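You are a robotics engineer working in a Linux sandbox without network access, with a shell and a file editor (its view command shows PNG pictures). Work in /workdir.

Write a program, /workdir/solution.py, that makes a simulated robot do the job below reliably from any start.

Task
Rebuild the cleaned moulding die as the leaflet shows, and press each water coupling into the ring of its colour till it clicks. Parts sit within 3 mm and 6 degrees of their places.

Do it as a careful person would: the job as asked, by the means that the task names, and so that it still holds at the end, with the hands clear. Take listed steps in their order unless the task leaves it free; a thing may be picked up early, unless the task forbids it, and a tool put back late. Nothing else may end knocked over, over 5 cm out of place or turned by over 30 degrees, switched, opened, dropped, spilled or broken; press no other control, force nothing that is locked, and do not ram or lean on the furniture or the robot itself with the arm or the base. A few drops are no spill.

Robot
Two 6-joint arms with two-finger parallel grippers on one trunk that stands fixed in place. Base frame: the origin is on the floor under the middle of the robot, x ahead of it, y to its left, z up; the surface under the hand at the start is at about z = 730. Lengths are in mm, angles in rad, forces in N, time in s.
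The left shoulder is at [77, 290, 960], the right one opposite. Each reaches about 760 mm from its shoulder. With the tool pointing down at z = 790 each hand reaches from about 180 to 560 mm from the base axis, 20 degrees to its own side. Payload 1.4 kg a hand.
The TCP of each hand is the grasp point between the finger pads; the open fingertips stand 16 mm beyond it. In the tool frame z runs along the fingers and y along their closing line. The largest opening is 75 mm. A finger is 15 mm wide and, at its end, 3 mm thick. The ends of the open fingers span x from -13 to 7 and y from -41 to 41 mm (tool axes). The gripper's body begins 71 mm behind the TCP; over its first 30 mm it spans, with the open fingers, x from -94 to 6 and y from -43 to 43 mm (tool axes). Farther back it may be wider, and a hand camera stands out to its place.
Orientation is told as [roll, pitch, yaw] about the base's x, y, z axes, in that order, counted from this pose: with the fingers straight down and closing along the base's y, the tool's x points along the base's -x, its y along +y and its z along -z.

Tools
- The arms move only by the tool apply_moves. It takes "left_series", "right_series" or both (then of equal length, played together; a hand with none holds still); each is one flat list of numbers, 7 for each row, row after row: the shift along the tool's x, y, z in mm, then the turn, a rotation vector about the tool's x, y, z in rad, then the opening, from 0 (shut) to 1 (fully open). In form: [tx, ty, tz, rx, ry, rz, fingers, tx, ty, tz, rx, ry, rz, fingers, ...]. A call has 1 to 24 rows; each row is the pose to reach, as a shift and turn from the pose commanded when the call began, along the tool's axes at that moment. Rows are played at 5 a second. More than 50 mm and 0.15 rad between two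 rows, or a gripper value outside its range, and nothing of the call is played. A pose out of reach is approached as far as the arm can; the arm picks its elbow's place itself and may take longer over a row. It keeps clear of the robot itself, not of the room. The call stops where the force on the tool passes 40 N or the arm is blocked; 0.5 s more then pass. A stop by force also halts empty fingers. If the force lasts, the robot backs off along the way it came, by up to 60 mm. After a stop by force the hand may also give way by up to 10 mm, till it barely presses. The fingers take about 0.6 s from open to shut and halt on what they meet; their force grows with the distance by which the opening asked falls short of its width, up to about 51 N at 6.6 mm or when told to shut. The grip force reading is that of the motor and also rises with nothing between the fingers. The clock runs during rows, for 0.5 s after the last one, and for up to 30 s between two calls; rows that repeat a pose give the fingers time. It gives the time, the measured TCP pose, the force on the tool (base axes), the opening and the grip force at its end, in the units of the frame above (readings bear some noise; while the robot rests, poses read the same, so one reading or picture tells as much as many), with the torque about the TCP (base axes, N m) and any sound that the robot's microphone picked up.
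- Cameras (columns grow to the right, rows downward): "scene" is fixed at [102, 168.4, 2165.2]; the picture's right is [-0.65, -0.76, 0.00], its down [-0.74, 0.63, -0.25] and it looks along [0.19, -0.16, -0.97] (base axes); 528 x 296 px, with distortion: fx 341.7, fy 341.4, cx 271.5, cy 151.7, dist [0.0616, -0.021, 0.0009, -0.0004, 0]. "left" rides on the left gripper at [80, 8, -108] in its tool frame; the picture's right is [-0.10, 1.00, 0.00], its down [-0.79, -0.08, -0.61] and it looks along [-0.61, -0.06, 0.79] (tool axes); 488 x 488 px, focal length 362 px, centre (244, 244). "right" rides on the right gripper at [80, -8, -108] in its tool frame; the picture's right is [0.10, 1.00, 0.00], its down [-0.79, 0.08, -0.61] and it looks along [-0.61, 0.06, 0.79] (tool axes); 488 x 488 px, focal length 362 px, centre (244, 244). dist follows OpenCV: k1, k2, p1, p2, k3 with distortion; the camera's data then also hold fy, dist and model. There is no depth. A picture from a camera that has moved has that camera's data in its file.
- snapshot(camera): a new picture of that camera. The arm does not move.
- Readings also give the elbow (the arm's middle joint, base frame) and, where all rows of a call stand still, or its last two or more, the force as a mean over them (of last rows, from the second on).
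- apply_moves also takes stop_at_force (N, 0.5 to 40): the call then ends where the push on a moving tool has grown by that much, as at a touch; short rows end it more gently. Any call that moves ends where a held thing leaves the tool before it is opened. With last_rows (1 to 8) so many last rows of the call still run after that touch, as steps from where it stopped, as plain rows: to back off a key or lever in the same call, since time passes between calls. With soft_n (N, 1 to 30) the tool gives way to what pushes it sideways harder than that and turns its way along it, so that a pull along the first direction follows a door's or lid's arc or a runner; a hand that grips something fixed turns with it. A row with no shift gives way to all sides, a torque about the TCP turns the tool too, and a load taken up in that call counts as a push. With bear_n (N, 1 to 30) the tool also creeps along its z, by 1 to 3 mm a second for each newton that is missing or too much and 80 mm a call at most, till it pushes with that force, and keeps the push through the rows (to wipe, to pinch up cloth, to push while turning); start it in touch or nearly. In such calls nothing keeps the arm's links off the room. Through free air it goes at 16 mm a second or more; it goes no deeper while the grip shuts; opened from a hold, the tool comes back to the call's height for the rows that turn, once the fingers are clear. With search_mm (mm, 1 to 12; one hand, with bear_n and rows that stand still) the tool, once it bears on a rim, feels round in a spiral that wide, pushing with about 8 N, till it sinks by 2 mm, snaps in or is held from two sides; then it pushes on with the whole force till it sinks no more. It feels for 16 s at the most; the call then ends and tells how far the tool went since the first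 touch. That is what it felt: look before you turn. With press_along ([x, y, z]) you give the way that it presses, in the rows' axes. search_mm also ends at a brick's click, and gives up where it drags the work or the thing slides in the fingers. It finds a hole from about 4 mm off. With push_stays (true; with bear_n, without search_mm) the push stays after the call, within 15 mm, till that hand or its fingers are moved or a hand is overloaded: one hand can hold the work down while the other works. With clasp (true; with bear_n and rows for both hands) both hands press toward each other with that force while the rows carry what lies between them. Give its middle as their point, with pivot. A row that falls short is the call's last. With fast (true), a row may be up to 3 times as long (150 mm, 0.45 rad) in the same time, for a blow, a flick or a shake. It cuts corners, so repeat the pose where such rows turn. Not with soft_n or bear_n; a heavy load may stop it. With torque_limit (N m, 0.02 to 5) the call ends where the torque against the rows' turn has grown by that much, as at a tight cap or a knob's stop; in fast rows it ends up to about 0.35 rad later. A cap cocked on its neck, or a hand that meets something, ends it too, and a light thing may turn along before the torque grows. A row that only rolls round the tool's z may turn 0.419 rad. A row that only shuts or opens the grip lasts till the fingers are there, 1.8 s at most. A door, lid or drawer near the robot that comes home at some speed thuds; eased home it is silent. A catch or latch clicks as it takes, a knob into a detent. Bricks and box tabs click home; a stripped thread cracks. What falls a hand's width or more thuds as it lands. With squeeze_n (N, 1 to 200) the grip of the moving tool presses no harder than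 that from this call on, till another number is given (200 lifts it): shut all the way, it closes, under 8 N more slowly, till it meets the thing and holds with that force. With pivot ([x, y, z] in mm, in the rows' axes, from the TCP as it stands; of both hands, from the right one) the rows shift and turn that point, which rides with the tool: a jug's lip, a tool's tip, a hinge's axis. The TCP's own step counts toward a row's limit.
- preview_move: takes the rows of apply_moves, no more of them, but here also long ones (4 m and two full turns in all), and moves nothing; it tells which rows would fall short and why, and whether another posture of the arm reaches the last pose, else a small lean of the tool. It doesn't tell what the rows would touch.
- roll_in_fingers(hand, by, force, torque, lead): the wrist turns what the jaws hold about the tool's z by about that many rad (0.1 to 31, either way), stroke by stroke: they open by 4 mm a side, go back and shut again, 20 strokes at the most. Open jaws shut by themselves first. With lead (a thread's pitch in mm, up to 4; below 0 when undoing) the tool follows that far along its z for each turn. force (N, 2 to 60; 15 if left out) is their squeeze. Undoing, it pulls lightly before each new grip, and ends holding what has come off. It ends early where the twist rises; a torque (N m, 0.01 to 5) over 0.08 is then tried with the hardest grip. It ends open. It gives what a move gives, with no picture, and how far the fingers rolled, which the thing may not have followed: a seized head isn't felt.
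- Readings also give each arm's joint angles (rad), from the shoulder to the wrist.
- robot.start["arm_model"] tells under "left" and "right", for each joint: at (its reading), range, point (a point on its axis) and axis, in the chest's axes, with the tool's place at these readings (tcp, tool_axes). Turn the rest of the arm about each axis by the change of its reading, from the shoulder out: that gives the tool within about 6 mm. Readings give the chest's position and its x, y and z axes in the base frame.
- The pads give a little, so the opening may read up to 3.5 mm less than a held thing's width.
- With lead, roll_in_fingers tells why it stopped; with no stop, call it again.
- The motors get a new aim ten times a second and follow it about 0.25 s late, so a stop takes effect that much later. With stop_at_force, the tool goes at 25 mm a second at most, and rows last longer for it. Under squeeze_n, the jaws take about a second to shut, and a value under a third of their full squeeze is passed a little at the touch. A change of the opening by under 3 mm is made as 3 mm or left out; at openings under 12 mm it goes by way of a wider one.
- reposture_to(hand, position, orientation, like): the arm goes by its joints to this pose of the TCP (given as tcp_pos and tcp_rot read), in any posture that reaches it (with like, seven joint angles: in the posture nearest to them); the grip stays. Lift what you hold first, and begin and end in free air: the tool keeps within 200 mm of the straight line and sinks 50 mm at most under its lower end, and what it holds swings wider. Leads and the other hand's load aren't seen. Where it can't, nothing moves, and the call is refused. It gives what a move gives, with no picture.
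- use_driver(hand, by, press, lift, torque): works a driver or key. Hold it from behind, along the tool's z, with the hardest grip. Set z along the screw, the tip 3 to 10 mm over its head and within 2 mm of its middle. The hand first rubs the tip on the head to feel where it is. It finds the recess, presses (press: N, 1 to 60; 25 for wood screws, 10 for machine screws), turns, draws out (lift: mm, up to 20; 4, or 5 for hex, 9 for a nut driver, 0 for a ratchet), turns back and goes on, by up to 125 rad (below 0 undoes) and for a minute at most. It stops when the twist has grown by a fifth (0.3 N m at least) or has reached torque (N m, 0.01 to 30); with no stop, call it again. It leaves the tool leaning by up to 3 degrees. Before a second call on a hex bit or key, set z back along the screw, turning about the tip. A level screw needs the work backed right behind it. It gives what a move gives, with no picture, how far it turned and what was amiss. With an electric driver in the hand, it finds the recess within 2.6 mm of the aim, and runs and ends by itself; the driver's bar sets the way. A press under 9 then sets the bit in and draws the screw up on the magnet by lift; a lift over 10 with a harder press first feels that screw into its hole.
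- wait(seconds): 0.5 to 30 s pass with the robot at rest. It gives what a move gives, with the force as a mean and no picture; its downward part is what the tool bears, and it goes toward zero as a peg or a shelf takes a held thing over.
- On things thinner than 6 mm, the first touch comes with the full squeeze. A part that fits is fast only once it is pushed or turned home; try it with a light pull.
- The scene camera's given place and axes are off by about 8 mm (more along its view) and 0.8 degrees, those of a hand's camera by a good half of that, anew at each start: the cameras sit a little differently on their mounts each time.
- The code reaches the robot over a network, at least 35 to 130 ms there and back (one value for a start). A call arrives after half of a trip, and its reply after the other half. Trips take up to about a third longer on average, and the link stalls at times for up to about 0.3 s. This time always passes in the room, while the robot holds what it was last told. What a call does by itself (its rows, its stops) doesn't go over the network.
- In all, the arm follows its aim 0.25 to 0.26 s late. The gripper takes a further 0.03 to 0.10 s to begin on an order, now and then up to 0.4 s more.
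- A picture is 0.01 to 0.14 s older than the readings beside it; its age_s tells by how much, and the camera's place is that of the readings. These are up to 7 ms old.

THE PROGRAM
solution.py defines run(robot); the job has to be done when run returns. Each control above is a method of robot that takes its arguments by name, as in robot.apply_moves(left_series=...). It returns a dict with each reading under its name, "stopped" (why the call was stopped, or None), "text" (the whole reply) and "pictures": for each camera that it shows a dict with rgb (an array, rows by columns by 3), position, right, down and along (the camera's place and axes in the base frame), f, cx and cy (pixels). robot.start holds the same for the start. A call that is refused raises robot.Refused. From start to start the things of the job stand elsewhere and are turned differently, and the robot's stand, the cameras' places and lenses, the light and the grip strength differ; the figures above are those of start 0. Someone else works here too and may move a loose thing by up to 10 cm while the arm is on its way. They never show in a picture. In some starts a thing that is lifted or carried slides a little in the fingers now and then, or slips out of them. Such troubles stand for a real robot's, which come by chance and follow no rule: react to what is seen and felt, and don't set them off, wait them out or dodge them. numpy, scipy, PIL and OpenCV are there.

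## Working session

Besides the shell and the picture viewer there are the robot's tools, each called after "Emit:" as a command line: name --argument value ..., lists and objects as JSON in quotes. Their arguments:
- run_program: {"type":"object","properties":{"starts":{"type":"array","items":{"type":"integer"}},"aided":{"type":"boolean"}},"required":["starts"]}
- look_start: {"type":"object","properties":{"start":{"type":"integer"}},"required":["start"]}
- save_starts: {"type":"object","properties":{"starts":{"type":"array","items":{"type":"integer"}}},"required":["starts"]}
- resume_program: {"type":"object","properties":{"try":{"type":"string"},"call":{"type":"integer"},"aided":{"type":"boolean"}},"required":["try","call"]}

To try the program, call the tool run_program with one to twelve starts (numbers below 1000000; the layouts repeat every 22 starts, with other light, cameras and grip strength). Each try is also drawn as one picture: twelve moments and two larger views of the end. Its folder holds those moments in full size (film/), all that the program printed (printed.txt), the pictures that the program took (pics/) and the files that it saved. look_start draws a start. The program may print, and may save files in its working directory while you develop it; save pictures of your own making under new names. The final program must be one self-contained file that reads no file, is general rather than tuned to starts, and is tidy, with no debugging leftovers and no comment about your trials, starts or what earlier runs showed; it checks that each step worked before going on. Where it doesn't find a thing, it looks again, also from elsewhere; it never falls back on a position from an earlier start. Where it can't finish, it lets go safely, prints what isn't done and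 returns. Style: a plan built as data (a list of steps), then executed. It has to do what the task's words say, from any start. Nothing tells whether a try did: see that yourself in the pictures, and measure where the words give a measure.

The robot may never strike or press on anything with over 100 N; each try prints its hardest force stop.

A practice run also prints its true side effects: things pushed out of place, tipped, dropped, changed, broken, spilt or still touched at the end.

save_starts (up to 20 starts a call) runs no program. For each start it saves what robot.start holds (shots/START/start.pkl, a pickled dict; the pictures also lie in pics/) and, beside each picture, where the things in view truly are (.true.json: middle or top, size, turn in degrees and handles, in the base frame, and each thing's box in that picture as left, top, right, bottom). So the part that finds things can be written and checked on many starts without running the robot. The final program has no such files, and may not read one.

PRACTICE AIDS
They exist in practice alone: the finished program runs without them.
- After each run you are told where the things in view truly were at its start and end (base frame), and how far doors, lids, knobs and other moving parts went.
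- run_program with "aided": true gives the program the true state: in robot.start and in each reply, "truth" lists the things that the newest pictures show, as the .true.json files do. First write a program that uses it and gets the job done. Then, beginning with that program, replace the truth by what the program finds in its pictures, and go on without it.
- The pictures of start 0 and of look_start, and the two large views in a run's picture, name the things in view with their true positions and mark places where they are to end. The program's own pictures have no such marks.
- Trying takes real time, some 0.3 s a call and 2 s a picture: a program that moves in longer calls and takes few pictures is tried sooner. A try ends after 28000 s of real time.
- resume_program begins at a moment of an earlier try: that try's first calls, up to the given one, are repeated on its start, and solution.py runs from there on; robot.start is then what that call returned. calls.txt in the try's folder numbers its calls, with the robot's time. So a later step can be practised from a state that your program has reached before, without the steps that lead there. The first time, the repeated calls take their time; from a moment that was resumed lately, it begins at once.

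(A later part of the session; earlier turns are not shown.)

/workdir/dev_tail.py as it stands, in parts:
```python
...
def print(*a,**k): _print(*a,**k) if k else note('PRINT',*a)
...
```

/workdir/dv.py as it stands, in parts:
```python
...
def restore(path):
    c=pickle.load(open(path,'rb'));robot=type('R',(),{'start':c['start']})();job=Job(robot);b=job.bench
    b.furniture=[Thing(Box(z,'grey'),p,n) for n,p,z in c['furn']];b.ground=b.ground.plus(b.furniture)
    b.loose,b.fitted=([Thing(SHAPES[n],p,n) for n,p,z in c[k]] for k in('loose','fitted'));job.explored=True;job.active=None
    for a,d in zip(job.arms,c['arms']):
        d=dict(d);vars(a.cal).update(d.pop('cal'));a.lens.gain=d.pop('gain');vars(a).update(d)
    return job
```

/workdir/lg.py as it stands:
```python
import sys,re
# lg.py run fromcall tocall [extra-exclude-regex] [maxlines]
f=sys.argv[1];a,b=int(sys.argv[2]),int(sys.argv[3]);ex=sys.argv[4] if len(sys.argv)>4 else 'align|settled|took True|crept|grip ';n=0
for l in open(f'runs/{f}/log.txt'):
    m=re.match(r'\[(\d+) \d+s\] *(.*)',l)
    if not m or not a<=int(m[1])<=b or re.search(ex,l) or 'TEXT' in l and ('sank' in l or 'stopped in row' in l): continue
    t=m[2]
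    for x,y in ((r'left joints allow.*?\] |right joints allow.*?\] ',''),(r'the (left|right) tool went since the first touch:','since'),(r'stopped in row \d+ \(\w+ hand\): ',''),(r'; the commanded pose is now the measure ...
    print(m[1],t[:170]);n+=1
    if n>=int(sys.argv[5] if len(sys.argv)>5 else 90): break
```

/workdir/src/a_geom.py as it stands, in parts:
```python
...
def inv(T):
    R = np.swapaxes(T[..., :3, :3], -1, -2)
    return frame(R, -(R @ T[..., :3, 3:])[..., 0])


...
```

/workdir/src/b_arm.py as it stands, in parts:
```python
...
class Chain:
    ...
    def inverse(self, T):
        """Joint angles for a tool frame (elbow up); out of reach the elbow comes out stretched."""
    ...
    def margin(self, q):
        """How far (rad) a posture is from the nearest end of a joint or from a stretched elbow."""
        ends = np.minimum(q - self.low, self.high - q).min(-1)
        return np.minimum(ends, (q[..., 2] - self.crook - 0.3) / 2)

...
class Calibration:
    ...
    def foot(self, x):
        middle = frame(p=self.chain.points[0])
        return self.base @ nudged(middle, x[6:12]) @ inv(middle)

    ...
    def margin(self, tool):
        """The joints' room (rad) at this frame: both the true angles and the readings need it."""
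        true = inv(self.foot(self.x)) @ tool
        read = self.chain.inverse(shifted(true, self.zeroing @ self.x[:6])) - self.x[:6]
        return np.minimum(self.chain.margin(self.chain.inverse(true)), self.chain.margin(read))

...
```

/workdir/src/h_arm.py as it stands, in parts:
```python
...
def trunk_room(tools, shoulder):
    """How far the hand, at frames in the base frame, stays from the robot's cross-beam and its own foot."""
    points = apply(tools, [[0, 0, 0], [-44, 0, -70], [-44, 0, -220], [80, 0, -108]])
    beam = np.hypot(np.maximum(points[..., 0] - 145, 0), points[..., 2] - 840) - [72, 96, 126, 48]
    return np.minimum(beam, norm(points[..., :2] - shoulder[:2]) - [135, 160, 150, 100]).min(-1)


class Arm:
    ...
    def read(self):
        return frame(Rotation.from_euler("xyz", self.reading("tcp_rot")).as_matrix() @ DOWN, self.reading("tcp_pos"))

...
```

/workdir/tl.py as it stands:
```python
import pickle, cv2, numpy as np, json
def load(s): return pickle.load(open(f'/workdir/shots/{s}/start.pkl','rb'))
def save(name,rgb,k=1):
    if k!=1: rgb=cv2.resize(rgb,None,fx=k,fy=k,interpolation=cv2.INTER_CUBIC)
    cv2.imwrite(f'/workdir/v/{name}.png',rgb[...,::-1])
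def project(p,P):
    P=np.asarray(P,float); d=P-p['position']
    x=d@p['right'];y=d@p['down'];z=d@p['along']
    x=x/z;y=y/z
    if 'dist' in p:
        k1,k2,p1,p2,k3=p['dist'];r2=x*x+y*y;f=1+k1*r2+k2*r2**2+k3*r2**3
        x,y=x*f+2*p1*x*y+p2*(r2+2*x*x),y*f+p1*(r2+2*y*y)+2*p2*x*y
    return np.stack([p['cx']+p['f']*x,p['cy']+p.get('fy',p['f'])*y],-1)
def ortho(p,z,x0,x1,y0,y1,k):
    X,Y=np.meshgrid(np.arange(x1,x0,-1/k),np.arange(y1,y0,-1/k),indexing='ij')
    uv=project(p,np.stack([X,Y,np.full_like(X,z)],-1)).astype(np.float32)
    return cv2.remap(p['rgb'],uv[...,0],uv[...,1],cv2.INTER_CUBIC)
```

View /workdir/start0/pics/000_scene.png

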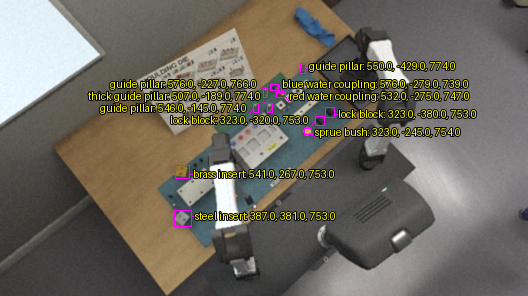

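```bash
cd /workdir; ls runs | tr '\n' ' '; for s in 2; do python3 lg.py 017_start$s 0 1500 'align|took True|grip |fit |PREVIEW' 150; done
```

```text
002_start1 003_start0 004_start0 005_start0 006_start0 007_start0 007_start1 007_start2 007_start3 008_start1 009_start0 010_start1 010_start10 010_start2 010_start3 010_start4 010_start5 010_start6 010_start7 010_start8 010_start9 011_start11 011_start12 011_start13 011_start14 011_start15 011_start16 011_start17 011_start18 011_start19 012_start0 013_start1 014_start2 015_start0 015_start1 015_start2 016_start0 016_start1 016_start2 016_start3 016_start5 016_start6 017_start0 017_start1 017_start2 017_start3 017_start5 017_start6 018_start0 018_start1 018_start15 018_start18 018_start19 018_start2 018_start3 018_start4 019_start0 019_start1 019_start2 019_start3 020_start18 021_start18 022_start18 148 found 20 [] real 165
148 STEP 0 copper insert 0 60 real 165
148 TAKE copper insert [-100 209.7 -19.9] up1.00 left risk 0.76 lean -0.00 roll +0.00 w44+9 held [1 0 21] -> [0 60 -1] 1
156 settled [-0.2 -0.3 -0.2] calls 2
165 crept to [-100.6 209.2 0.8] miss [0.9 -0.6 0.3] F [-0.3 0.4 0.8]
176 settled [-0.4 0.3 -1.1] calls 4
176 brought [0 60 -1] lean +0.02 early 0
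181 crept to [-0.1 60 37.3] miss [0 0 0.3] F [-0.1 -0.9 -4.2]
183 enter True [0.5 0.1] depth 16.1 F [0.1 -0.5 -4]
187 RESULT True
187 STEP 1 steel insert 0 0 real 234
187 TAKE steel insert [104.3 395.3 -20.6] up1.00 left risk 0.78 lean +0.01 roll +0.00 w44+9 held [1 0 21] -> [0 0 -1] 1
193 settled [0.3 0.6 1.5] calls 2
202 crept to [105.9 397.4 0.7] miss [1 0 0.3] F [1 -0.2 -0.3]
213 settled [0.1 -0.3 -1.2] calls 4
213 brought [0 0 -1] lean +0.02 early 0
218 crept to [-0.2 -0.2 34.5] miss [-0.3 0.3 -0.6] F [0.3 -0.4 -3.9]
220 enter True [0.3 -0.4] depth 16.1 F [0 -0.6 -1.5]
224 RESULT True
224 STEP 2 brass insert 0 -60 real 299
224 TAKE brass insert [115.2 207.2 -20.6] up1.00 left risk 0.82 lean +0.26 roll +0.00 w44+9 held [5 0 21] -> [0 -60 -1] 1
232 settled [0.7 -0.2 -0.1] calls 4
241 crept to [115.2 207 1.2] miss [-3.7 0.1 -2] F [0.5 0.1 -0.1]
241 PRINT something is in the way at the brass insert
272 SEARCHED brass insert [115.8 207.3 -20.4] new [('brass insert', [115.3, 207, -20.2], 1, 0.81)] missing []
272 TAKE brass insert [115.3 207 -20.2] up1.00 left risk 0.82 lean +0.26 roll +0.00 w44+9 held [5 0 21] -> [0 -60 -1] 1
278 settled [0.3 0 0] calls 2
287 crept to [115 207.2 1.3] miss [0 0.3 -0.7] F [-0.3 -0.6 1]
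297 settled [0.3 -0.2 -0.7] calls 3
297 brought [0 -60 -1] lean +0.27 early 0
302 crept to [0 -59 38.4] miss [0.3 -0.2 0] F [-0.8 0.2 -4.5]
304 enter True [-0.7 -0.1] depth 16.9 F [-1.2 1.5 -2.3]
308 RESULT True
308 STEP 3 shortP -12 -60 real 434
308 TAKE shortP [-71.3 403 -17.8] up1.00 left risk 0.82 lean +0.00 roll +0.00 w12+9 held [0.5 0 17.5] -> [-12.1 -60.1 15.5] 1
317 settled [-1 0.3 -0.1] calls 4
326 crept to [-70.6 404.9 -0.3] miss [-1.9 -0.7 -0.6] F [-0.5 0.2 -0.9]
335 settled [0.5 0.6 0.2] calls 2
335 brought [-12.1 -60.1 15.5] lean +0.00 early 0
340 crept to [-11.5 -59.2 49.2] miss [-0.1 0.7 -1.3] F [0.1 -0.1 0.3]
342 enter True [-1.1 0.1] depth 15.7 F [0.3 1.6 2.5]
346 RESULT True
346 STEP 4 shortP -12 0 real 495
346 TAKE shortP [13 181 -18.6] up1.00 left risk 0.82 lean +0.00 roll -0.00 w12+9 held [0.5 0 17.5] -> [-11.7 -0.2 15.5] 1
351 settled [0.8 -0.1 1.8] calls 2
360 crept to [13.1 181.4 -1] miss [0 0.2 -0.9] F [-0.7 0.8 0.6]
368 settled [0.3 1 0.2] calls 2
368 brought [-11.7 -0.2 15.5] lean +0.01 early 0
373 crept to [-12.1 -0.7 49.6] miss [1 -1.8 1.4] F [-0.1 0 -0.4]
375 enter True [0.1 -0.1] depth 14 F [0.2 -1 1.2]
379 RESULT True
379 STEP 5 shortP -12 60 real 543
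379 TAKE shortP [-143.4 388.1 -17.7] up1.00 left risk 0.82 lean -0.00 roll +0.00 w12+9 held [0.5 0 17.5] -> [-11.9 59.7 15.5] 1
385 settled [0.5 -0.5 1.9] calls 2
394 crept to [-141.8 389 -0.1] miss [-0.2 0.1 0.3] F [0 -0.6 0.4]
404 settled [0.4 -0.3 1] calls 3
404 brought [-11.9 59.7 15.5] lean +0.00 early 0
409 crept to [-12.1 59.7 48.1] miss [0.6 -0.9 0.5] F [0.8 -0.4 0.3]
411 enter True [0.1 0.5] depth 15.9 F [-1 0.4 0.4]
415 RESULT True
415 STEP 6 tallP 12 -60 real 598
415 TAKE tallP [19.2 412.9 -11.1] up1.00 left risk 0.73 lean +0.13 roll -0.00 w12+9 held [1.5 0 11.9] -> [11.9 -60.1 22.5] 1
421 settled [0.5 0.1 1.1] calls 3
430 crept to [19 414.6 0.8] miss [-0.8 -0.3 -0.4] F [0.3 0 0.6]
441 settled [-0.8 0.7 -0.6] calls 4
441 brought [11.9 -60.1 22.5] lean +0.14 early 0
446 crept to [11.7 -60.1 50] miss [1.1 0.1 1] F [1.6 -0.5 0.1]
448 enter True [-0.3 0.3] depth 15.7 F [-1.8 0.4 1]
452 RESULT True
452 STEP 7 tallP 12 0 real 667
452 TAKE tallP [121.4 289 -11.7] up1.00 left risk 0.70 lean +0.00 roll -0.00 w12+9 held [0.5 0 12] -> [12.3 -0.2 22.5] 1
457 settled [0.2 -0.2 0.6] calls 2
466 crept to [121.1 289.9 0.2] miss [-0.6 0.2 0.1] F [-0.2 0.6 0.8]
476 settled [-1.6 0.5 -3.2] calls 4
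476 brought [12.3 -0.2 22.5] lean +0.01 early 0
481 crept to [12.2 -0.1 50.1] miss [0.3 -0.8 0.8] F [-1.1 0.6 0.1]
483 push -3.2 miss [-0.6 -0.4 6.8] F [0.8 -0.6 0.3]
483 enter True [0.5 0.8] depth 13.8 F [0.8 -0.6 0.3]
487 RESULT True
487 STEP 8 tallP 12 60 real 722
487 TAKE tallP [-16.4 444.7 -35.7] up-0.03 left risk 3.07 lean -0.55 roll +0.00 w12+9 held [13.1 0 18.8] -> [-150 30 -11.5] 1
494 settled [-0.4 -0.4 1.4] calls 3
503 crept to [-16 468.6 -26.6] miss [-0.1 -0.4 -3.4] F [-0.4 0.9 3.4]
513 settled [0.1 -1.2 0.7] calls 2
513 brought [-150 30 -11.5] lean +1.05 early 0
518 crept to [-143.6 41.5 7.9] miss [2.8 -2.1 -0.7] F [-0.3 0.7 1.7]
522 TAKE tallP [-154.3 29.5 -11.4] up1.00 left risk 0.69 lean -0.01 roll +0.00 w12+9 held [0.5 0 12] -> [12.1 59.8 22.5] 1
529 settled [0.4 -0.7 0.2] calls 3
538 crept to [-153.5 29.6 0.4] miss [-0.4 0.2 0.3] F [0 0.5 1.5]
547 settled [-0.6 -0.4 0.3] calls 3
547 brought [12.1 59.8 22.5] lean +0.01 early 0
552 crept to [12.8 59.8 50.4] miss [0.7 -0.5 0.1] F [-1.6 2 0]
555 push -3.2 miss [-1.1 -0.5 -0.3] F [0.9 0.1 4.9]
555 enter True [1.1 0.9] depth 15.6 F [0.9 0.1 4.9]
559 RESULT True
559 STEP 9 lock block 0 108 real 850
559 TAKE lock block [-105 -290 -20.4] up1.00 right risk 1.10 lean +0.26 roll +0.00 w32+9 held [-3 0 21] -> [0 108 -0.1] 1
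568 settled [0 0.4 -0.1] calls 2
577 crept to [-105.1 -297.8 -1] miss [-0.9 -0.1 -1] F [-0.7 0.4 0.9]
588 settled [0.2 1 0.4] calls 3
588 brought [-125 -150 -20.1] lean +0.27 early 0
593 crept to [-120.9 -157.1 -0.4] miss [1.8 1.6 -0.1] F [0.1 -0.5 -1]
597 TAKE lock block [-125.9 -150.8 -20.3] up1.00 left risk 0.78 lean -0.00 roll -0.00 w18+9 held [1 0 21] -> [0 108 -0.1] 1
608 settled [-0.1 0.8 -1.1] calls 3
617 crept to [-124.4 -150.3 0.6] miss [-0.7 0.5 -0.2] F [-0.2 1.3 0]
627 settled [0.1 -0.3 -1.9] calls 3
627 brought [0 108 -0.1] lean +0.02 early 0
632 crept to [1.6 107.9 39] miss [-0.2 -0.3 -0.9] F [0.1 -0.1 -1.1]
634 enter True [0.6 0.1] depth 15.5 F [0.8 -0.5 1.1]
638 RESULT True
638 STEP 10 lock block 0 -108 real 981
638 TAKE lock block [129.1 -366.1 -20.8] up1.00 right risk 0.82 lean +0.00 roll +0.00 w18+9 held [1 0 21] -> [0 -108 -0.1] 1
647 settled [-0.2 0.6 0.2] calls 2
656 crept to [131.4 -366.9 0] miss [0.5 0.1 0.3] F [-0.8 -0.1 -0.2]
665 settled [0.2 0.7 0] calls 2
665 brought [0 -108 -0.1] lean +0.06 early 0
670 crept to [-0.3 -107.9 36] miss [-0.2 -0.7 -0.4] F [0.2 -0.1 -0.9]
672 enter True [-0.3 0.5] depth 14.8 F [-0.4 -1 0.8]
676 RESULT True
676 STEP 11 sprue bush -54 0 real 1034
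676 TAKE sprue bush [-105.1 -214.9 -17.7] up1.00 right risk 0.91 lean -0.00 roll -0.00 w28+9 held [0.5 0 21.8] -> [-54 0 -2.5] 1
681 settled [-0.3 0.5 -0.2] calls 2
690 crept to [-104.6 -214.6 3.9] miss [0.5 0.4 1] F [-1.1 0 1.1]
699 settled [0.8 0.6 0.7] calls 2
699 brought [-54 0 -2.5] lean +0.01 early 0
704 crept to [-55 0.2 38.6] miss [-1 -0.7 -0.8] F [-0.5 0.2 1]
706 enter True [0.4 0.2] depth 17.8 F [0.2 -0.5 -0.3]
710 RESULT True
710 STEP 12 blueC 58 60 real 1087
710 TAKE blueC [115.8 -263.4 -26.3] up-0.01 right risk 4.21 lean +0.25 roll +0.00 w17+9 held [7.4 0 9.7] -> [-125 150 -26.6] 0
717 settled [0.7 0.4 0.3] calls 2
726 crept to [116.7 -258.7 -14.9] miss [-0.6 -0.1 -0.9] F [-0.7 0.2 -0.1]
736 settled [-0.3 0.8 -0.7] calls 3
736 brought [-125 150 -26.6] lean +0.25 early 0
741 crept to [-124.3 152.4 -14.2] miss [0.5 1.6 0.3] F [0.1 -0.4 -0.5]
745 TAKE blueC [-126.1 146.7 -26.6] up-0.00 left risk 3.00 lean -0.52 roll +0.00 w17+9 held [3.8 0 13.4] -> [58 60 7] 1
755 settled [0.5 -0.1 0.2] calls 3
764 crept to [-123.3 156.5 -16.9] miss [-0.9 0.1 -0.3] F [-0.6 0.4 1.5]
773 settled [-0.9 0.5 -0.8] calls 2
773 brought [58 60 7] lean +1.06 early 0
778 crept to [59.2 68.3 30.6] miss [2.2 -0.3 1] F [-1.2 -0.1 -0.2]
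780 push -3.1 miss [-0.8 1.2 -6.2] F [-1.9 2.1 6.9]
782 FEEL moved [-2.3 6.6 -10.1] since [-3.5, 6.7, -9.9] it sank and bears again, or is held from two sides
782 enter False [1.1 1.3] depth 8.9 F [1.7 -0.9 0.5]
782 PRINT the blueC does not go in
790 settled [-0.4 0.8 -1.5] calls 2
790 brought [58 60 7] lean +1.05 early 0
795 crept to [59.3 69 30.5] miss [-0.5 -0.1 -0.3] F [0.4 -0.1 -0.1]
797 push -3.1 miss [0.4 -1.2 4.3] F [0.3 -0.3 2.6]
797 enter True [-0.4 1.5] depth 11.3 F [0.3 -0.3 2.6]
```

```bash
cd /workdir; for s in 0 1 2 3 4 15 18 19; do echo "== $s"; grep -E "PRINT|RESULT|heard|enter|blocked" runs/018_start$s/log.txt | cut -c1-170 | head -14; done; cat exp5.py | head -60
```

```text
== 0
[256 401s]   enter False tip xy off [1.0 -0.8] depth 2.9 F [0.2 4.2 4.4]
[256 401s] PRINT the steel insert does not go in
[343 576s]   enter True tip xy off [1.0 -2.2] depth 18.0 F [-3.2 4.0 6.9]
[347 580s] RESULT True
    d=job.fit(step);res.append('+' if d else f'[{i}]');note('RESULT',d)
== 1
[252 386s]   enter True tip xy off [-0.3 0.9] depth 14.0 F [1.5 1.2 7.8]
[256 390s] RESULT True
[361 597s]   enter False tip xy off [5.0 3.8] depth 0.4 F [-1.1 -0.4 6.5]
[361 597s] PRINT the guide pillar does not go in
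    d=job.fit(step);res.append('+' if d else f'[{i}]');note('RESULT',d)
== 2
[262 455s]   enter False tip xy off [5.3 0.5] depth 0.7 F [-2.5 0.5 2.1]
[262 455s] PRINT the copper insert does not go in
    d=job.fit(step);res.append('+' if d else f'[{i}]');note('RESULT',d)
    elif not self.enter(arm, load, tool, place):
  File "solution.py", line 2157, in enter
== 3
[260 412s]   enter False tip xy off [0.9 -0.4] depth 2.5 F [-1.2 3.9 3.1]
[260 412s] PRINT the copper insert does not go in
    d=job.fit(step);res.append('+' if d else f'[{i}]');note('RESULT',d)
    elif not self.enter(arm, load, tool, place):
  File "solution.py", line 2160, in enter
== 4
[295 494s]   enter True tip xy off [-0.6 -0.2] depth 14.8 F [0.7 -0.4 4.3]
[299 498s] RESULT True
[319 545s] PRINT something is in the way at the blue water coupling
    d=job.fit(step);res.append('+' if d else f'[{i}]');note('RESULT',d)
== 15
[246 369s]   enter True tip xy off [-0.0 0.1] depth 18.5 F [0.6 -0.4 3.0]
[250 374s] RESULT True
    d=job.fit(step);res.append('+' if d else f'[{i}]');note('RESULT',d)
    if not self.enter(arm, load, shifted(tool, (place.depth - 7) * EZ), place):
  File "solution.py", line 2162, in enter
== 18
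[261 413s]   enter True tip xy off [0.2 -0.2] depth 6.8 F [1.3 0.3 0.6]
[274 429s] TEXT apply_moves stopped in row 3 (right hand): the arm was blocked; the commanded pose is now the measured one | right joints allow a turn about the tool's z 
[274 429s] PRINT the right arm: stopped in row 3 (right hand): the arm was blocked; the commanded pose is now the measured one
    d=job.fit(step);res.append('+' if d else f'[{i}]');note('RESULT',d)
    if not self.enter(arm, load, shifted(tool, (place.depth - 7) * EZ), place):
  File "solution.py", line 2160, in enter
== 19
[252 399s]   enter True tip xy off [-0.6 -0.3] depth 11.4 F [0.3 -0.8 5.0]
[276 429s] RESULT True
[295 471s] PRINT something is in the way at the thick guide pillar
    d=job.fit(step);res.append('+' if d else f'[{i}]');note('RESULT',d)
    elif not self.enter(arm, load, tool, place):
  File "solution.py", line 2160, in enter
import pickle,time
def run(robot):
    R=[];t0=time.time();rng=np.random.default_rng(int(abs(robot.start['right_tcp_pos'][0])*10))
    for side,sg in (('left',1),('right',-1)):
        a=Arm(robot,side,np.eye(4));sv=a.servo;tag=[0]
        def servo(p):
            q0=a.q;l=a.lags.copy();sv(p);R.append(dict(side=side,tag=tag[0],q0=q0,goal=p,cmd=a.command,q=a.q,lags=l,tip=apply(a.tool,P)-apply(T,P),aim=apply(a.aim,P)-apply(T,P)))
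        a.servo=servo;P=np.array([0,0,35.])
        def go(T): a.play([*a.way(a.posture,a.cal.joints(T),30),a.cal.joints(T)]);a.lags=np.array([-FRICTION,FRICTION])
        for k in range(5):
            while 1:
                p=np.array([rng.uniform(300,480),sg*rng.uniform(-60,300),850]);T=frame(tool_axes(a.radial(p)+rng.uniform(-1.2,1.2),[0,.3,-.4,.6,1.05][k]),p)
                if a.cal.margin(T)>.1 and a.can_reach(T[None])[0]: break
            go(shifted(T,70*EZ));a.slide(shifted(T,30*EZ),15);a.poise(shifted(T,30*EZ),T,P)
            tag[0]=(k,'hover');a.creep(shifted(T,30*EZ),P,3,1.0)
            tag[0]=(k,'down');a.creep(shifted(T,14*EZ),P,3,.4)
            tag[0]=(k,'sink');a.creep(shifted(T,9*EZ),P,1.5,yielding=True)
            tag[0]=(k,'re');a.creep(shifted(T,14*EZ+1.5*EX),P,3,.4)
            tag[0]=(k,'sink');a.creep(shifted(T,9*EZ),P,1.5,yielding=True)
            tag[0]=(k,'deep');a.creep(T,P,3,yielding=True)
            tag[0]=(k,'up');a.relax();a.creep(shifted(T,30*EZ),P,6,2)
            a.slide(shifted(T,70*EZ),15)
        go(frame(tool_axes(0.5*sg,.1),[280,470*sg,930]))
    pickle.dump(R,open('servo.pkl','wb'));print(len(R),time.time()-t0)
```

```bash
cd /workdir; sed -n 1,140p old/src_018/h_arm.py | sed -n 60,105p; for s in 0 1 3 5 6; do echo "== $s"; grep -E "PRINT|RESULT" runs/017_start$s/log.txt | sed -e 's/^\[[0-9]* [0-9]*s\] //' | uniq -c | tr '\n' ';' | sed -e 's/  */ /g' -e 's/PRINT //g' -e 's/RESULT //g'| cut -c1-1500; echo; done
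```

```text
        return self.cal.tool(self.q, self.trend)

    @property
    def aim(self):
        """Where the tool was last told to be."""
        return self.cal.tool(self.posture)

    @property
    def foot(self):
        return apply(self.cal.foot(self.cal.x), self.chain.shoulder)

    def radial(self, point):
        return np.arctan2(*(point - self.foot).T[1::-1])

    def rows(self, commands):
        moves = inv(self.chain.forward(self.command)) @ self.chain.forward(commands)
        turns = turn_of(moves[:, :3, :3])
        for before, after in zip(turns, turns[1:]):
            if norm(after - before) > np.pi:
                after -= 2 * np.pi * unit(after)
        table = np.c_[moves[:, :3, 3], turns, np.full(len(moves), self.opening / OPENING)]
        return {f"{self.side}_series": table.ravel().tolist()}

    def play(self, postures, force=None, shake=None, **options):
        """Goes through joint postures, one a row, while the force changes evenly; gives the replies' text.

        Each joint is told more by what friction and force take from it.
        """
        postures, force, text = np.asarray(postures), self.force if force is None else force, ""
        trends = np.array(list(itertools.accumulate(np.diff([self.posture, *postures], axis=0) / 0.002,
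                                                    lambda trend, step: np.clip(trend + step, -1, 1), initial=self.trend)))
        forces = np.linspace(self.force, force, len(postures) + 1)[1:, None]
        commands = postures + self.trim + forces * self.chain.give(postures, self.point)
        commands += trends[1:] * FRICTION if shake is None else shake
        self.force, self.posture, self.trend = force, postures[-1], trends[-1] * (shake is None)
        while len(commands):
            count = max(1, (np.abs(commands[:ROWS_PER_CALL] - self.command).sum(1) < 2.5).cumprod().sum())
            self.reply = self.robot.apply_moves(**self.rows(commands[:count]), **options)
            self.command, commands, text = commands[count - 1], commands[count:], text + self.reply["text"]
            if self.reply["stopped"] or "out of reach" in self.reply["text"]:
                self.lose_command()
                raise Stopped(f"the {self.side} arm: {self.reply['stopped'] or 'fell short'}")
        if self.opening == 0 and self.empty:
            raise Trouble(f"the {self.side} hand is empty")
        return text

== 0

== 1
 2 True; 1 the brass insert does not go in; 2 True; 3 the short core pin does not go in; 1 no place for the short core pin as it is held; 3 True; 1 the left hand is empty; 2 True; 5 the lock block does not go in; 3 True; 1 the left arm: stopped in row 4 (left hand): the arm was blocked; the commanded pose is now the measured one; 2 the blue water coupling does not go in; 1 something is in the way at the blue water coupling; 3 the blue water coupling does not go in; 1 the left hand is empty; 6 the blue water coupling does not go in; 1 something is in the way at the blue water coupling; 1 the right hand is empty; 1 False; 2 the red water coupling does not go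 in; 1 the left arm: stopped in row 4 (left hand): the arm was blocked; the commanded pose is now the measured one; 6 the red water coupling does not go in; 1 the left hand is empty; 1 something is in the way at the red water coupling; 2 False; 2 the right hand is empty; 1 True; 1 False; 1 the right hand is empty; 1 the grip on the guide pillar is not as it should be; 1 True; 1 no place for the thick guide pillar as it is held; 1 False; 1 True;

== 3
 1 True; 1 the steel insert does not go in; 4 no place for the steel insert as it is held; 9 False; 1 no place for the lock block as it is held; 4 the right arm: fell short; 10 False;

== 5
 5 True; 1 the left hand is empty; 2 True; 2 the tall core pin does not go in; 3 no place for the tall core pin as it is held; 5 True; 3 the left arm: stopped in row 4 (left hand): the arm was blocked; the commanded pose is now the measured one; 26 the blue water coupling does not go in; 1 False; 4 the red water coupling does not go in; 2 the left arm: stopped in row 4 (left hand): the arm was blocked; the commanded pose is now the measured one; 3 the red water coupling does not go in; 1 the left arm: stopped in row 4 (left hand): the arm was blocked; the commanded pose is now the measured one; 11 the red water coupling does not go in; 1 the left hand is empty; 1 False; 24 the red water coupling does not go in; 1 something is in the way at the red water coupling; 6 the red water coupling does not go in; 1 False; 27 the blue water coupling does not go in; 1 something is in the way at the blue water coupling; 6 the blue water coupling does not go in; 1 False; 1 the right hand is empty; 3 the guide pillar does not go in; 2 no place for the guide pillar as it is held; 12 the guide pillar does not go in; 3 no place for the guide pillar as it is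 held; 12 the guide pillar does not go in; 7 no place for the guide pillar as it is held; 1 False; 6 the guide pillar does not go in; 2 no place for the guide pillar as it is held; 1 the guide pillar does not go in; 1 no place for the guide pillar as it is held; 1 the grip on the guide pillar is not as it should be; 1 True; 1 the grip on the

== 6
 1 True; 1 the left hand is empty; 4 True; 5 no place for the short core pin as it is held; 1 something is in the way at the short core pin; 1 True; 1 the tall core pin does not go in; 2 True; 1 False; 2 True; 1 something is in the way at the sprue bush; 1 True; 4 the left arm: stopped in row 4 (left hand): the arm was blocked; the commanded pose is now the measured one; 2 the blue water coupling does not go in; 3 the left arm: stopped in row 4 (left hand): the arm was blocked; the commanded pose is now the measured one; 1 the left hand is empty; 6 the left arm: stopped in row 4 (left hand): the arm was blocked; the commanded pose is now the measured one; 1 False; 1 the left arm: stopped in row 1 (left hand): the force on the tool passed its limit at 43 N (the readings are from after the stop); the commanded pose is now the measured one; 1 the left arm: stopped in row 1 (left hand): the force on the tool passed its limit at 42 N (the readings are from after the stop); the commanded pose is now the measured one; 1 the left arm: stopped in row 1 (left hand): the force on the tool passed its limit at 41 N (the readings are from after the stop); the commanded pose is now the measured one; 1 the left arm: stopped in row 1 (left hand): the force on the tool passed its limit at 42 N (the readings are from after the stop); the commanded pose is now the measured one; 1 the left arm: stopped in row 1 (left hand): the force on the tool passed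 its limit at 44 N (the readings are from aft
```

```bash
cd /workdir; grep -n "does not go in\|no place" runs/017_start3/log.txt | head -3; python3 lg.py 017_start3 180 330 'align|took True|grip |PREVIEW|settled' 40; echo; grep -n "no place" runs/017_start6/log.txt | head -1
```

```text
57:[258 388s] PRINT the steel insert does not go in
64:[261 392s] PRINT no place for the steel insert as it is held
71:[263 405s] PRINT no place for the steel insert as it is held
186 SEARCHED copper insert [-100 209.9 -20.2] new [('copper insert', [-93.4, 300.1, -19.8], 1, 0.86)] missing []
186 took
186 TAKE copper insert [-93.4 300.1 -19.8] up1.00 left risk 0.82 lean +0.26 roll +0.00 w44+9 held [5 0 21] -> [0 60 -1] 1
191 fit see 0.89 d [0 -0.8 -0.8] at [-93.4 299.3 -20.6] ERR [0.7 0.6 -0.6] tilt 0/0
202 crept to [-93.6 299.9 1] miss [-3.4 1 -1.2] F [-0.3 0.8 0.2]
209 fit hand 0.86 d [-0.5 0.1 0] at [5.7 0.1 21.9] ERR [0.9 0.4 -0.9] tilt 0/0
212 brought [0 60 -1] lean +0.26 early 0
216 crept to [-0.1 60 38.6] miss [0 0.4 -1.4] F [0.1 0.8 -3.8]
218 enter True [0.3 0.2] depth 15.9 F [0.3 0.5 -4.2]
222 fit see 0.98 d [0 -0.1 -1.2] at [0 59.9 -2.2] ERR [1.1 0 -1.2] tilt 0/0
222 RESULT True
222 STEP 1 steel insert 0 0 real 295
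222 TAKE steel insert [-100.1 369.7 -20.2] up1.00 left risk 1.00 lean +0.26 roll +0.00 w44+9 held [1 0 21] -> [0 0 -1] 1
226 fit see 0.92 d [-0.1 0.2 0.1] at [-100.1 369.9 -20.1] ERR [0.1 -0.1 -0.1] tilt 0/0
237 crept to [-100.1 374.4 0.5] miss [0.8 -0.2 0] F [0.1 -0.7 -0.6]
245 fit hand 0.85 d [0 0 -0.8] at [0.6 0 20.2] ERR [-0.3 0.5 0.9] tilt 0/0
249 brought [0 0 -1] lean +0.25 early 0
253 crept to [0 4.4 35.7] miss [-0.7 1.2 -2.5] F [-1.3 1.3 -4.1]
255 push 1.1 miss [-1 1 -6.4] F [-0.5 -0.1 4.3]
257 FEEL moved [0.3 -2.5 -0.5] since [1.7, -0.6, 0.7]
258 fit hand 0.91 d [0.1 0 0] at [0.8 0 20.2] ERR [-0.9 0.4 0.8] tilt 2/2
258 enter False [4.6 0.3] depth -0.8 F [1.8 2.6 7.1]
258 PRINT the steel insert does not go in
261 NO ROUTE [0 4.4 47.8]
261 NO ROUTE [-163.9 -85.7 12.8]
261 NO ROUTE [-166.1 -85.7 12.8]
261 NO ROUTE [-161.9 -86.9 12.8]
261 NO ROUTE [-121.9 -26.9 12.8]
261 NO ROUTE [-128.1 -33.1 12.8]
261 PRINT no place for the steel insert as it is held
263 NO ROUTE [-123.9 -25.7 12.8]
263 NO ROUTE [-128.1 -26.9 12.8]
263 NO ROUTE [-126.1 -25.7 12.8]
263 NO ROUTE [-121.2 32.2 12.8]
263 NO ROUTE [-128.8 27.8 12.8]
263 NO ROUTE [-120.7 -28.9 12.8]
263 PRINT no place for the steel insert as it is held
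265 NO ROUTE [-122.8 33.8 12.8]
265 NO ROUTE [-125 34.4 12.8]
265 NO ROUTE [-128.8 32.2 12.8]

177:[460 675s] PRINT no place for the short core pin as it is held
```

```bash
cd /workdir; sed -n 52,66p runs/017_start3/log.txt | cut -c1-330; echo; sed -n 150,180p runs/017_start6/log.txt | cut -c1-200; grep -c PREVIEW runs/017_start*/log.txt;  grep -c "NO ROUTE" runs/017_start*/log.txt
```

```text
[255 370s]   push 1.1 miss [-1.0 1.0 -6.4] F [-0.5 -0.1 4.3] False
[257 388s]   FEEL moved [0.3 -2.5 -0.5] left joints allow a turn about the tool's z of: [1.396, -0.349] the left tool went since the first touch: [1.7, -0.6, 0.7]
[258 388s]   align True 187 moved [2.2 3.9 0.3]
[258 388s]   fit hand pic 258 share 0.91 d [0.1 -0.0 0.0] [0.1 0.2 0.0] at [0.8 -0.0 20.2] ERR [-0.9 0.4 0.8] tilt 2/2
[258 388s]   enter False tip xy off [4.6 0.3] depth -0.8 F [1.8 2.6 7.1]
[258 388s] PRINT the steel insert does not go in
[261 392s]   NO ROUTE [-0.0 4.4 47.8]
[261 392s]   NO ROUTE [-163.9 -85.7 12.8]
[261 392s]   NO ROUTE [-166.1 -85.7 12.8]
[261 392s]   NO ROUTE [-161.9 -86.9 12.8]
[261 392s]   NO ROUTE [-121.9 -26.9 12.8]
[261 392s]   NO ROUTE [-128.1 -33.1 12.8]
[261 392s] PRINT no place for the steel insert as it is held
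[263 405s]   NO ROUTE [-123.9 -25.7 12.8]
[263 405s]   NO ROUTE [-128.1 -26.9 12.8]

[413 620s]   align False 0 moved [0.0 0.0 -0.0]
[417 625s]   align True 141 moved [-0.7 -0.1 0.1]
[417 625s]   align False 135 moved [-0.7 -0.2 -0.0]
[421 630s]   align True 209 moved [-1.3 1.1 1.8]
[425 635s]   align True 294 moved [0.5 -0.3 0.2]
[425 635s]  SEARCHED short core pin [100.2 178.8 -18.8] new [('short core pin', [100.0, 178.9, -18.4], 1.0, 0.87)] missing []
[425 635s]  took False
[425 635s]  TAKE short core pin [100.0 178.9 -18.4] up1.00 left risk 0.82 lean -0.00 roll +0.00 w12+9 held [0.5 0.0 17.5] -> [-12.2 59.7 15.5] 1
[428 640s]   align True 61 moved [-0.4 -2.0 -0.4]
[428 640s]   align False 0 moved [-0.0 -0.0 -0.0]
[428 640s]   fit see pic 428 share 0.56 d [0.2 1.5 0.1] [0.2 0.3 0.1] at [100.2 180.4 -18.3] ERR [-1.4 0.2 0.7] tilt 0/0
[430 646s]   settled [0.4 0.0 0.0] calls 2
[439 653s]   crept to [100.3 179.8 -0.8] miss [-1.9 0.5 0.0] F [-0.1 0.1 -0.3]
[440 655s]   grip 0 gap 11.0 N 50.3 miss [-0.6 0.4 3.1]
[440 655s]  took True
[445 662s]   align True 205 moved [-0.0 -0.5 -0.1]
[445 662s]   fit hand pic 445 share 0.40 d [0.2 -0.2 1.7] [-0.0 -12.6 -0.0] at [1.1 -0.2 19.2] ERR [-1.3 -0.1 -4.3] tilt 13/0
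[448 664s]   align True 196 moved [-0.9 -0.7 0.2]
[448 664s]   fit hand pic 448 share 0.28 d [4.4 0.0 9.2] [-0.2 10.9 0.0] at [5.3 0.0 26.7] ERR [-5.8 0.0 -12.2] tilt 10/1
[451 667s]   align True 206 moved [-0.5 -0.1 0.1]
[451 667s]   fit hand pic 451 share 0.55 d [5.0 -0.1 5.2] [0.2 9.3 -0.0] at [5.9 -0.1 22.7] ERR [-6.2 -0.2 -8.1] tilt 9/1
[454 670s]   align True 206 moved [-0.1 0.8 -0.2]
[454 670s]   fit hand pic 454 share 0.37 d [1.9 0.4 9.6] [-0.3 10.0 0.1] at [7.8 0.3 32.3] ERR [-4.9 0.8 -19.4] tilt 10/9
[457 672s]   align True 212 moved [0.4 0.9 -0.1]
[457 672s]   fit hand pic 457 share 0.43 d [-4.9 -0.0 -3.0] [-0.1 -15.1 0.0] at [1.0 -0.1 19.7] ERR [-0.1 -0.2 -5.9] tilt 15/10
[460 675s]   align True 208 moved [0.8 1.6 -0.3]
[460 675s]   fit hand pic 460 share 0.37 d [1.6 0.2 9.6] [-0.2 8.8 0.0] at [7.5 0.1 32.3] ERR [-5.0 -0.1 -19.3] tilt 9/9
[460 675s] PRINT no place for the short core pin as it is held
[465 680s]   align True 248 moved [0.3 1.2 -0.1]
[465 680s]   fit hand pic 465 share 0.33 d [-5.9 -0.0 1.2] [-0.2 -14.8 0.0] at [0.0 -0.1 24.0] ERR [0.8 -0.5 -9.5] tilt 15/9
[468 683s]   align True 246 moved [0.5 1.0 -0.2]
runs/017_start0/log.txt:0
runs/017_start1/log.txt:80
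runs/017_start2/log.txt:0
runs/017_start3/log.txt:651
runs/017_start5/log.txt:0
runs/017_start6/log.txt:1
runs/017_start0/log.txt:0
runs/017_start1/log.txt:86
runs/017_start2/log.txt:0
runs/017_start3/log.txt:280
runs/017_start5/log.txt:4
runs/017_start6/log.txt:6
```

```bash
cd /workdir; grep PREVIEW runs/017_start3/log.txt | head -3 | cut -c1-330;  grep PREVIEW runs/017_start3/log.txt | sed -n 100p | cut -c1-330; grep PREVIEW runs/017_start1/log.txt | head -2 | cut -c1-330; grep -B6 -m1 PREVIEW runs/017_start1/log.txt | cut -c1-250; grep -n "" runs/017_start3/calls.txt | sed -n 255,266p | cut -c1-200
```

```text
[273 466s] PREVIEW right hand would fall short: row 14, 15, 16, 17, 18, 19, 20 (row 14: the arm would meet the other arm; short by 28.0 mm and 0.14 rad; no clear posture reaches the last pose from here; it does with the tool turned by [0.506, -0.14, 0.07] rad about the base axes
[274 466s] PREVIEW right hand would fall short: row 13, 14, 15, 16, 17, 18, 19, 20 (row 13: the arm would meet the other arm; short by 11.0 mm and 0.052 rad; no clear posture reaches the last pose from here; it does with the tool turned by [0.506, -0.14, 0.07] rad about the base
[275 466s] PREVIEW right hand would fall short: row 14, 15, 16, 17, 18, 19, 20 (row 14: the arm would meet the other arm; short by 28.0 mm and 0.14 rad; no clear posture reaches the last pose from here; it does with the tool turned by [0.506, -0.14, 0.07] rad about the base axes
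[574 1029s] PREVIEW right hand would fall short: row 1, 2, 3, 4, 5, 6, 7 (row 1: the arm would meet the other arm; short by 9.0 mm and 0.0 rad; another posture of the arm reaches the last pose)
[1428 2363s] PREVIEW left hand would fall short: row 4, 5 (row 4: joint 4 at its end (1 is at the shoulder); short by 10.0 mm and 0.0 rad; another posture of the arm reaches the last pose)
[2291 3924s] PREVIEW right hand would fall short: row 12, 13, 14, 15, 16, 17, 18, 19, 20 (row 12: the arm would meet the other arm; short by 20.0 mm and 0.052 rad; no clear posture reaches the last pose from here; it does with the tool turned by [0.262, 0.07, -0.017] rad about the
[1415 2352s]   settled [0.6 -0.5 1.1] calls 2
[1424 2359s]   crept to [-155.2 22.4 -16.0] miss [0.4 0.6 -1.6] F [-0.5 -0.9 2.5]
[1425 2360s]   grip 0 gap 15.4 N 58.0 miss [0.2 0.1 -1.1]
[1425 2360s]  took True
[1427 2363s]   NO ROUTE [59.5 71.1 86.0]
[1427 2363s]   NO ROUTE [51.2 68.9 86.0]
[1428 2363s] PREVIEW left hand would fall short: row 4, 5 (row 4: joint 4 at its end (1 is at the shoulder); short by 10.0 mm and 0.0 rad; another posture of the arm reaches the last pose)
255:255 370.0 s apply_moves
256:256 371.1 s apply_moves
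257:257 388.0 s apply_moves
258:258 388.1 s snapshot
259:259 389.1 s apply_moves
260:260 390.6 s apply_moves
261:261 391.8 s reposture_to
262:262 403.3 s apply_moves
263:263 404.9 s apply_moves
264:264 419.3 s apply_moves
265:265 420.9 s apply_moves
266:266 439.0 s apply_moves
```

```bash
cd /workdir; ls runs/017_start3/ck* | head -3; cat > t8.py <<'E'
exec(open('dv.py').read())
import glob
job=restore(glob.glob('runs/017_start3/ck2_*.pkl')[0]);a=job.arms[0]
print(a.posture,a.chain.low,a.chain.high,a.aim,a.cal.local,a.cal.margin(a.aim),a.cal.x[:6])
true=inv(a.cal.foot(a.cal.x))@a.aim
print(a.chain.inverse(true),trunk_room(true,a.chain.shoulder))
E
python3 t8.py; sed -n 40,52p runs/017_start3/log.txt | cut -c1-200
```

```text
runs/017_start3/ck0_152.pkl
runs/017_start3/ck10_485.pkl
runs/017_start3/ck11_701.pkl
[ 0.812  1.149  0.243  1.565  1.443 -0.698] [-2.583 -1.536  0.035 -1.536  0.035 -2.059] [3.019 2.059 3.054 1.536 3.107 2.059] [[ -0.023   1.      0.018 -13.905]
 [  0.975   0.026  -0.221  23.726]
 [ -0.221   0.012  -0.975 150.473]
 [  0.      0.      0.      1.   ]] [[ 1.    -0.002  0.001  2.137]
 [ 0.002  1.    -0.003  3.899]
 [-0.001  0.003  1.     0.306]
 [ 0.     0.     0.     1.   ]] -0.14847086111150928 [-0.004  0.006 -0.003 -0.002 -0.025 -0.033]
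[ 0.799  1.115  0.328  1.53   1.418 -0.738] 207.72780712513867
[226 325s]   align True 64 moved [-0.1 -0.1 -0.4]
[226 325s]   align False 64 moved [-0.1 -0.0 -0.3]
[226 325s]   fit see pic 226 share 0.92 d [-0.1 0.2 0.1] [0.0 0.1 -0.2] at [-100.1 369.9 -20.1] ERR [0.1 -0.1 -0.1] tilt 0/0
[228 330s]   settled [1.1 -0.2 0.9] calls 2
[237 338s]   crept to [-100.1 374.4 0.5] miss [0.8 -0.2 0.0] F [0.1 -0.7 -0.6]
[238 339s]   grip 0 gap 43.9 N 49.9 miss [0.4 0.1 0.0]
[238 339s]  took True
[245 350s]   align True 224 moved [-0.6 0.5 -0.9]
[245 350s]   fit hand pic 245 share 0.85 d [0.0 -0.0 -0.8] [0.1 -0.5 0.4] at [0.6 -0.0 20.2] ERR [-0.3 0.5 0.9] tilt 0/0
[249 364s]   settled [-1.7 1.3 -3.9] calls 4
[249 364s]   brought [0.0 0.0 -1.0] lean +0.25 early 0.0
[253 367s]   crept to [-0.0 4.4 35.7] miss [-0.7 1.2 -2.5] F [-1.3 1.3 -4.1]
[255 370s]   push 1.1 miss [-1.0 1.0 -6.4] F [-0.5 -0.1 4.3] False
```

```bash
cd /workdir; grep -h "TEXT" runs/01[4-8]_*/log.txt | sed -e 's/^\[[0-9]* [0-9]*s\] //' -e 's/row [0-9]*//' -e 's/(left hand)\|(right hand)//' -e 's/\(left\|right\) joints allow[^]]*\]//g' -e 's/[-0-9.]\+/N/g' | cut -c1-220 | sort | uniq -c | sort -rn | head -20; for s in 1 5 6; do grep -m1 -B7 -A16 "hand is empty" runs/017_start$s/log.txt | grep -v align | cut -c1-210; echo; done
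```

```text
     23 TEXT apply_moves stopped in  : the force on the tool passed its limit at N N (the readings are from after the stop); the commanded pose is now the measured one |  stops so far: N, the hardest at N N stopped in row N (lef
     22 TEXT apply_moves stopped in  : the arm was blocked; the commanded pose is now the measured one |  stops so far: N stopped in row N (left hand): the arm was blocked; the commanded pose is now the measured one
      8 TEXT apply_moves None | right hand out of reach, approached as far as the arm can:  (row N: the arm would meet the other arm; short by N mm and N rad) 
      7 TEXT apply_moves stopped in  : it sank and bears again, or is held from two sides; the commanded pose is now the measured one |  the right tool went since the first touch: [N, N, N] stops so far: N stopped in row N (righ
      4 TEXT apply_moves stopped in  : the held thing left the tool; the commanded pose is now the measured one |  stops so far: N stopped in row N (right hand): the held thing left the tool; the commanded pose is now the measur
      3 TEXT apply_moves stopped in  : the held thing left the tool; the commanded pose is now the measured one |  stops so far: N stopped in row N (left hand): the held thing left the tool; the commanded pose is now the measure
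      3 TEXT apply_moves stopped in  : the held thing left the tool; the commanded pose is now the measured one |  stopped in row N (left hand): the held thing left the tool; the commanded pose is now the measured one
      3 TEXT apply_moves stopped in  : it sank and bears again, or is held from two sides; the commanded pose is now the measured one | the left tool went since the first touch: [N, N, N] stopped in row N (left hand): it sank an
      3 TEXT apply_moves stopped in  : it sank and bears again, or is held from two sides; the commanded pose is now the measured one |  the left tool went since the first touch: [N, N, N] stopped in row N (left hand): it sank a
      2 TEXT apply_moves stopped in  : the arm was blocked; the commanded pose is now the measured one |  heard: snap stops so far: N stopped in row N (left hand): the arm was blocked; the commanded pose is now the measured one
      2 TEXT apply_moves stopped in  : the arm was blocked (hand on something outside); the commanded pose is now the measured one |  stops so far: N stopped in row N (left hand): the arm was blocked (hand on something outside);
      2 TEXT apply_moves stopped in  : it sank and bears again, or is held from two sides; the commanded pose is now the measured one |  the left tool went since the first touch: [N, N, N] stops so far: N stopped in row N (left 
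      1 TEXT apply_moves stopped in  : the held thing left the tool; the commanded pose is now the measured one |  heard: thud stops so far: N stopped in row N (right hand): the held thing left the tool; the commanded pose is no
      1 TEXT apply_moves stopped in  : the held thing left the tool; the commanded pose is now the measured one |  heard: thud stops so far: N stopped in row N (left hand): the held thing left the tool; the commanded pose is now
      1 TEXT apply_moves stopped in  : the arm was blocked; the commanded pose is now the measured one |  stops so far: N stopped in row N (right hand): the arm was blocked; the commanded pose is now the measured one
      1 TEXT apply_moves stopped in  : the arm was blocked (hand on something outside); the commanded pose is now the measured one |  heard: pop stops so far: N stopped in row N (left hand): the arm was blocked (hand on somethin
      1 TEXT apply_moves None | right hand out of reach, approached as far as the arm can:  (row N: the arm would meet the robot's body; short by N mm and N rad) 
      1 TEXT apply_moves None | 
[576 891s]   fit see pic 576 share 0.79 d [-0.1 -0.3 -0.2] [0.4 0.0 0.1] at [-16.7 390.8 -10.4] ERR [-0.2 -0.3 1.6] tilt 0/0
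[578 897s]   settled [0.4 0.3 -0.9] calls 2
[587 903s]   crept to [-16.7 388.6 3.4] miss [-0.9 -0.2 -0.1] F [0.7 0.1 -0.3]
[588 905s]   grip 0 gap 11.0 N 58.0 miss [-0.3 -0.3 0.5]
[588 905s]  took True
[592 911s] TEXT apply_moves stopped in row 13 (left hand): the held thing left the tool; the commanded pose is now the measured one | left joints allow a turn about the tool's z of: [3.142, -1.047] stopped in r
[592 911s]   NO ROUTE [10.5 0.1 64.4]
[595 916s] PRINT the left hand is empty
[596 917s]   grip 22.0 gap 22.0 N 0.0 miss [0.7 -1.5 2.9]
[622 954s]  SEARCHED tall core pin [12.1 1.0 47.8] new [] missing ['tall core pin']
[622 954s]  TAKE tall core pin [24.5 210.5 -11.6] up1.00 left risk 0.76 lean +0.26 roll -0.00 w12+9 held [1.5 0.0 13.9] -> [12.2 -0.2 22.5] 1
[626 966s]   fit see pic 626 share 0.54 d [-0.7 0.0 -0.1] [0.2 -0.1 -0.0] at [23.8 210.5 -11.8] ERR [0.4 0.3 0.2] tilt 0/0

[433 654s]   fit see pic 433 share 0.72 d [0.7 -0.2 0.1] [0.2 -0.2 -0.0] at [-150.2 149.4 -17.9] ERR [0.9 0.4 1.1] tilt 0/0
[435 660s]   settled [0.2 0.5 -0.7] calls 2
[444 667s]   crept to [-150.0 148.9 -0.4] miss [-0.2 -0.2 -0.1] F [-0.7 0.1 1.3]
[445 668s]   grip 0 gap 10.8 N 59.8 miss [0.5 -0.6 0.7]
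[445 668s]  took True
[449 673s] TEXT apply_moves stopped in row 5 (left hand): the held thing left the tool; the commanded pose is now the measured one | left joints allow a turn about the tool's z of: [1.92, -2.443] stopped in row
[449 673s]   NO ROUTE [-12.3 59.4 61.1]
[452 678s] PRINT the left hand is empty
[453 679s]   grip 22.0 gap 22.0 N 0.1 miss [-0.1 1.4 0.5]
[482 722s]  SEARCHED short core pin [-11.8 57.7 44.5] new [('short core pin', [-149.8, 149.6, -18.6], 1.0, 0.6)] missing []
[482 722s]  TAKE short core pin [-149.8 149.6 -18.6] up1.00 left risk 0.82 lean +0.00 roll +0.00 w12+9 held [0.5 0.0 17.5] -> [-12.2 59.7 15.5] 1
[486 733s]   fit see pic 486 share 0.81 d [0.6 -0.8 0.1] [0.5 -0.2 0.0] at [-149.3 148.8 -18.5] ERR [1.4 0.0 0.5] tilt 1/0
[488 739s]   settled [-0.1 -0.7 0.3] calls 2
[497 746s]   crept to [-149.1 148.2 -1.0] miss [-0.7 1.0 0.1] F [0.7 0.5 0.3]
[498 747s]   grip 0 gap 10.8 N 59.5 miss [0.1 -0.3 0.5]

[186 284s]   fit see pic 186 share 0.88 d [-0.5 0.3 0.4] [-0.2 0.1 0.4] at [-178.6 418.2 -19.1] ERR [-0.5 0.3 0.9] tilt 0/0
[189 294s]   settled [-0.7 -0.6 0.0] calls 3
[198 302s]   crept to [-165.6 420.9 -14.0] miss [-0.7 0.2 -0.1] F [-1.0 0.1 -0.9]
[199 303s]   grip 0 gap 44.0 N 50.0 miss [-1.1 -0.4 0.7]
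[199 303s]  took True
[204 310s] TEXT apply_moves stopped in row 6 (left hand): the held thing left the tool; the commanded pose is now the measured one | left joints allow a turn about the tool's z of: [3.665, -0.698] stopped in ro
[204 310s]   NO ROUTE [-125.0 163.9 -1.9]
[207 317s] PRINT the left hand is empty
[208 319s]   grip 54.0 gap 53.8 N 0.1 miss [3.2 0.8 0.6]
[234 358s]  SEARCHED steel insert [-167.5 149.4 -6.9] new [('steel insert', [-123.3, 227.3, -19.4], 1.0, 0.78)] missing []
[234 358s]  TAKE steel insert [-123.3 227.3 -19.4] up1.00 left risk 0.76 lean -0.00 roll -0.00 w44+9 held [1.0 0.0 21.0] -> [0.0 0.0 -1.0] 1
```

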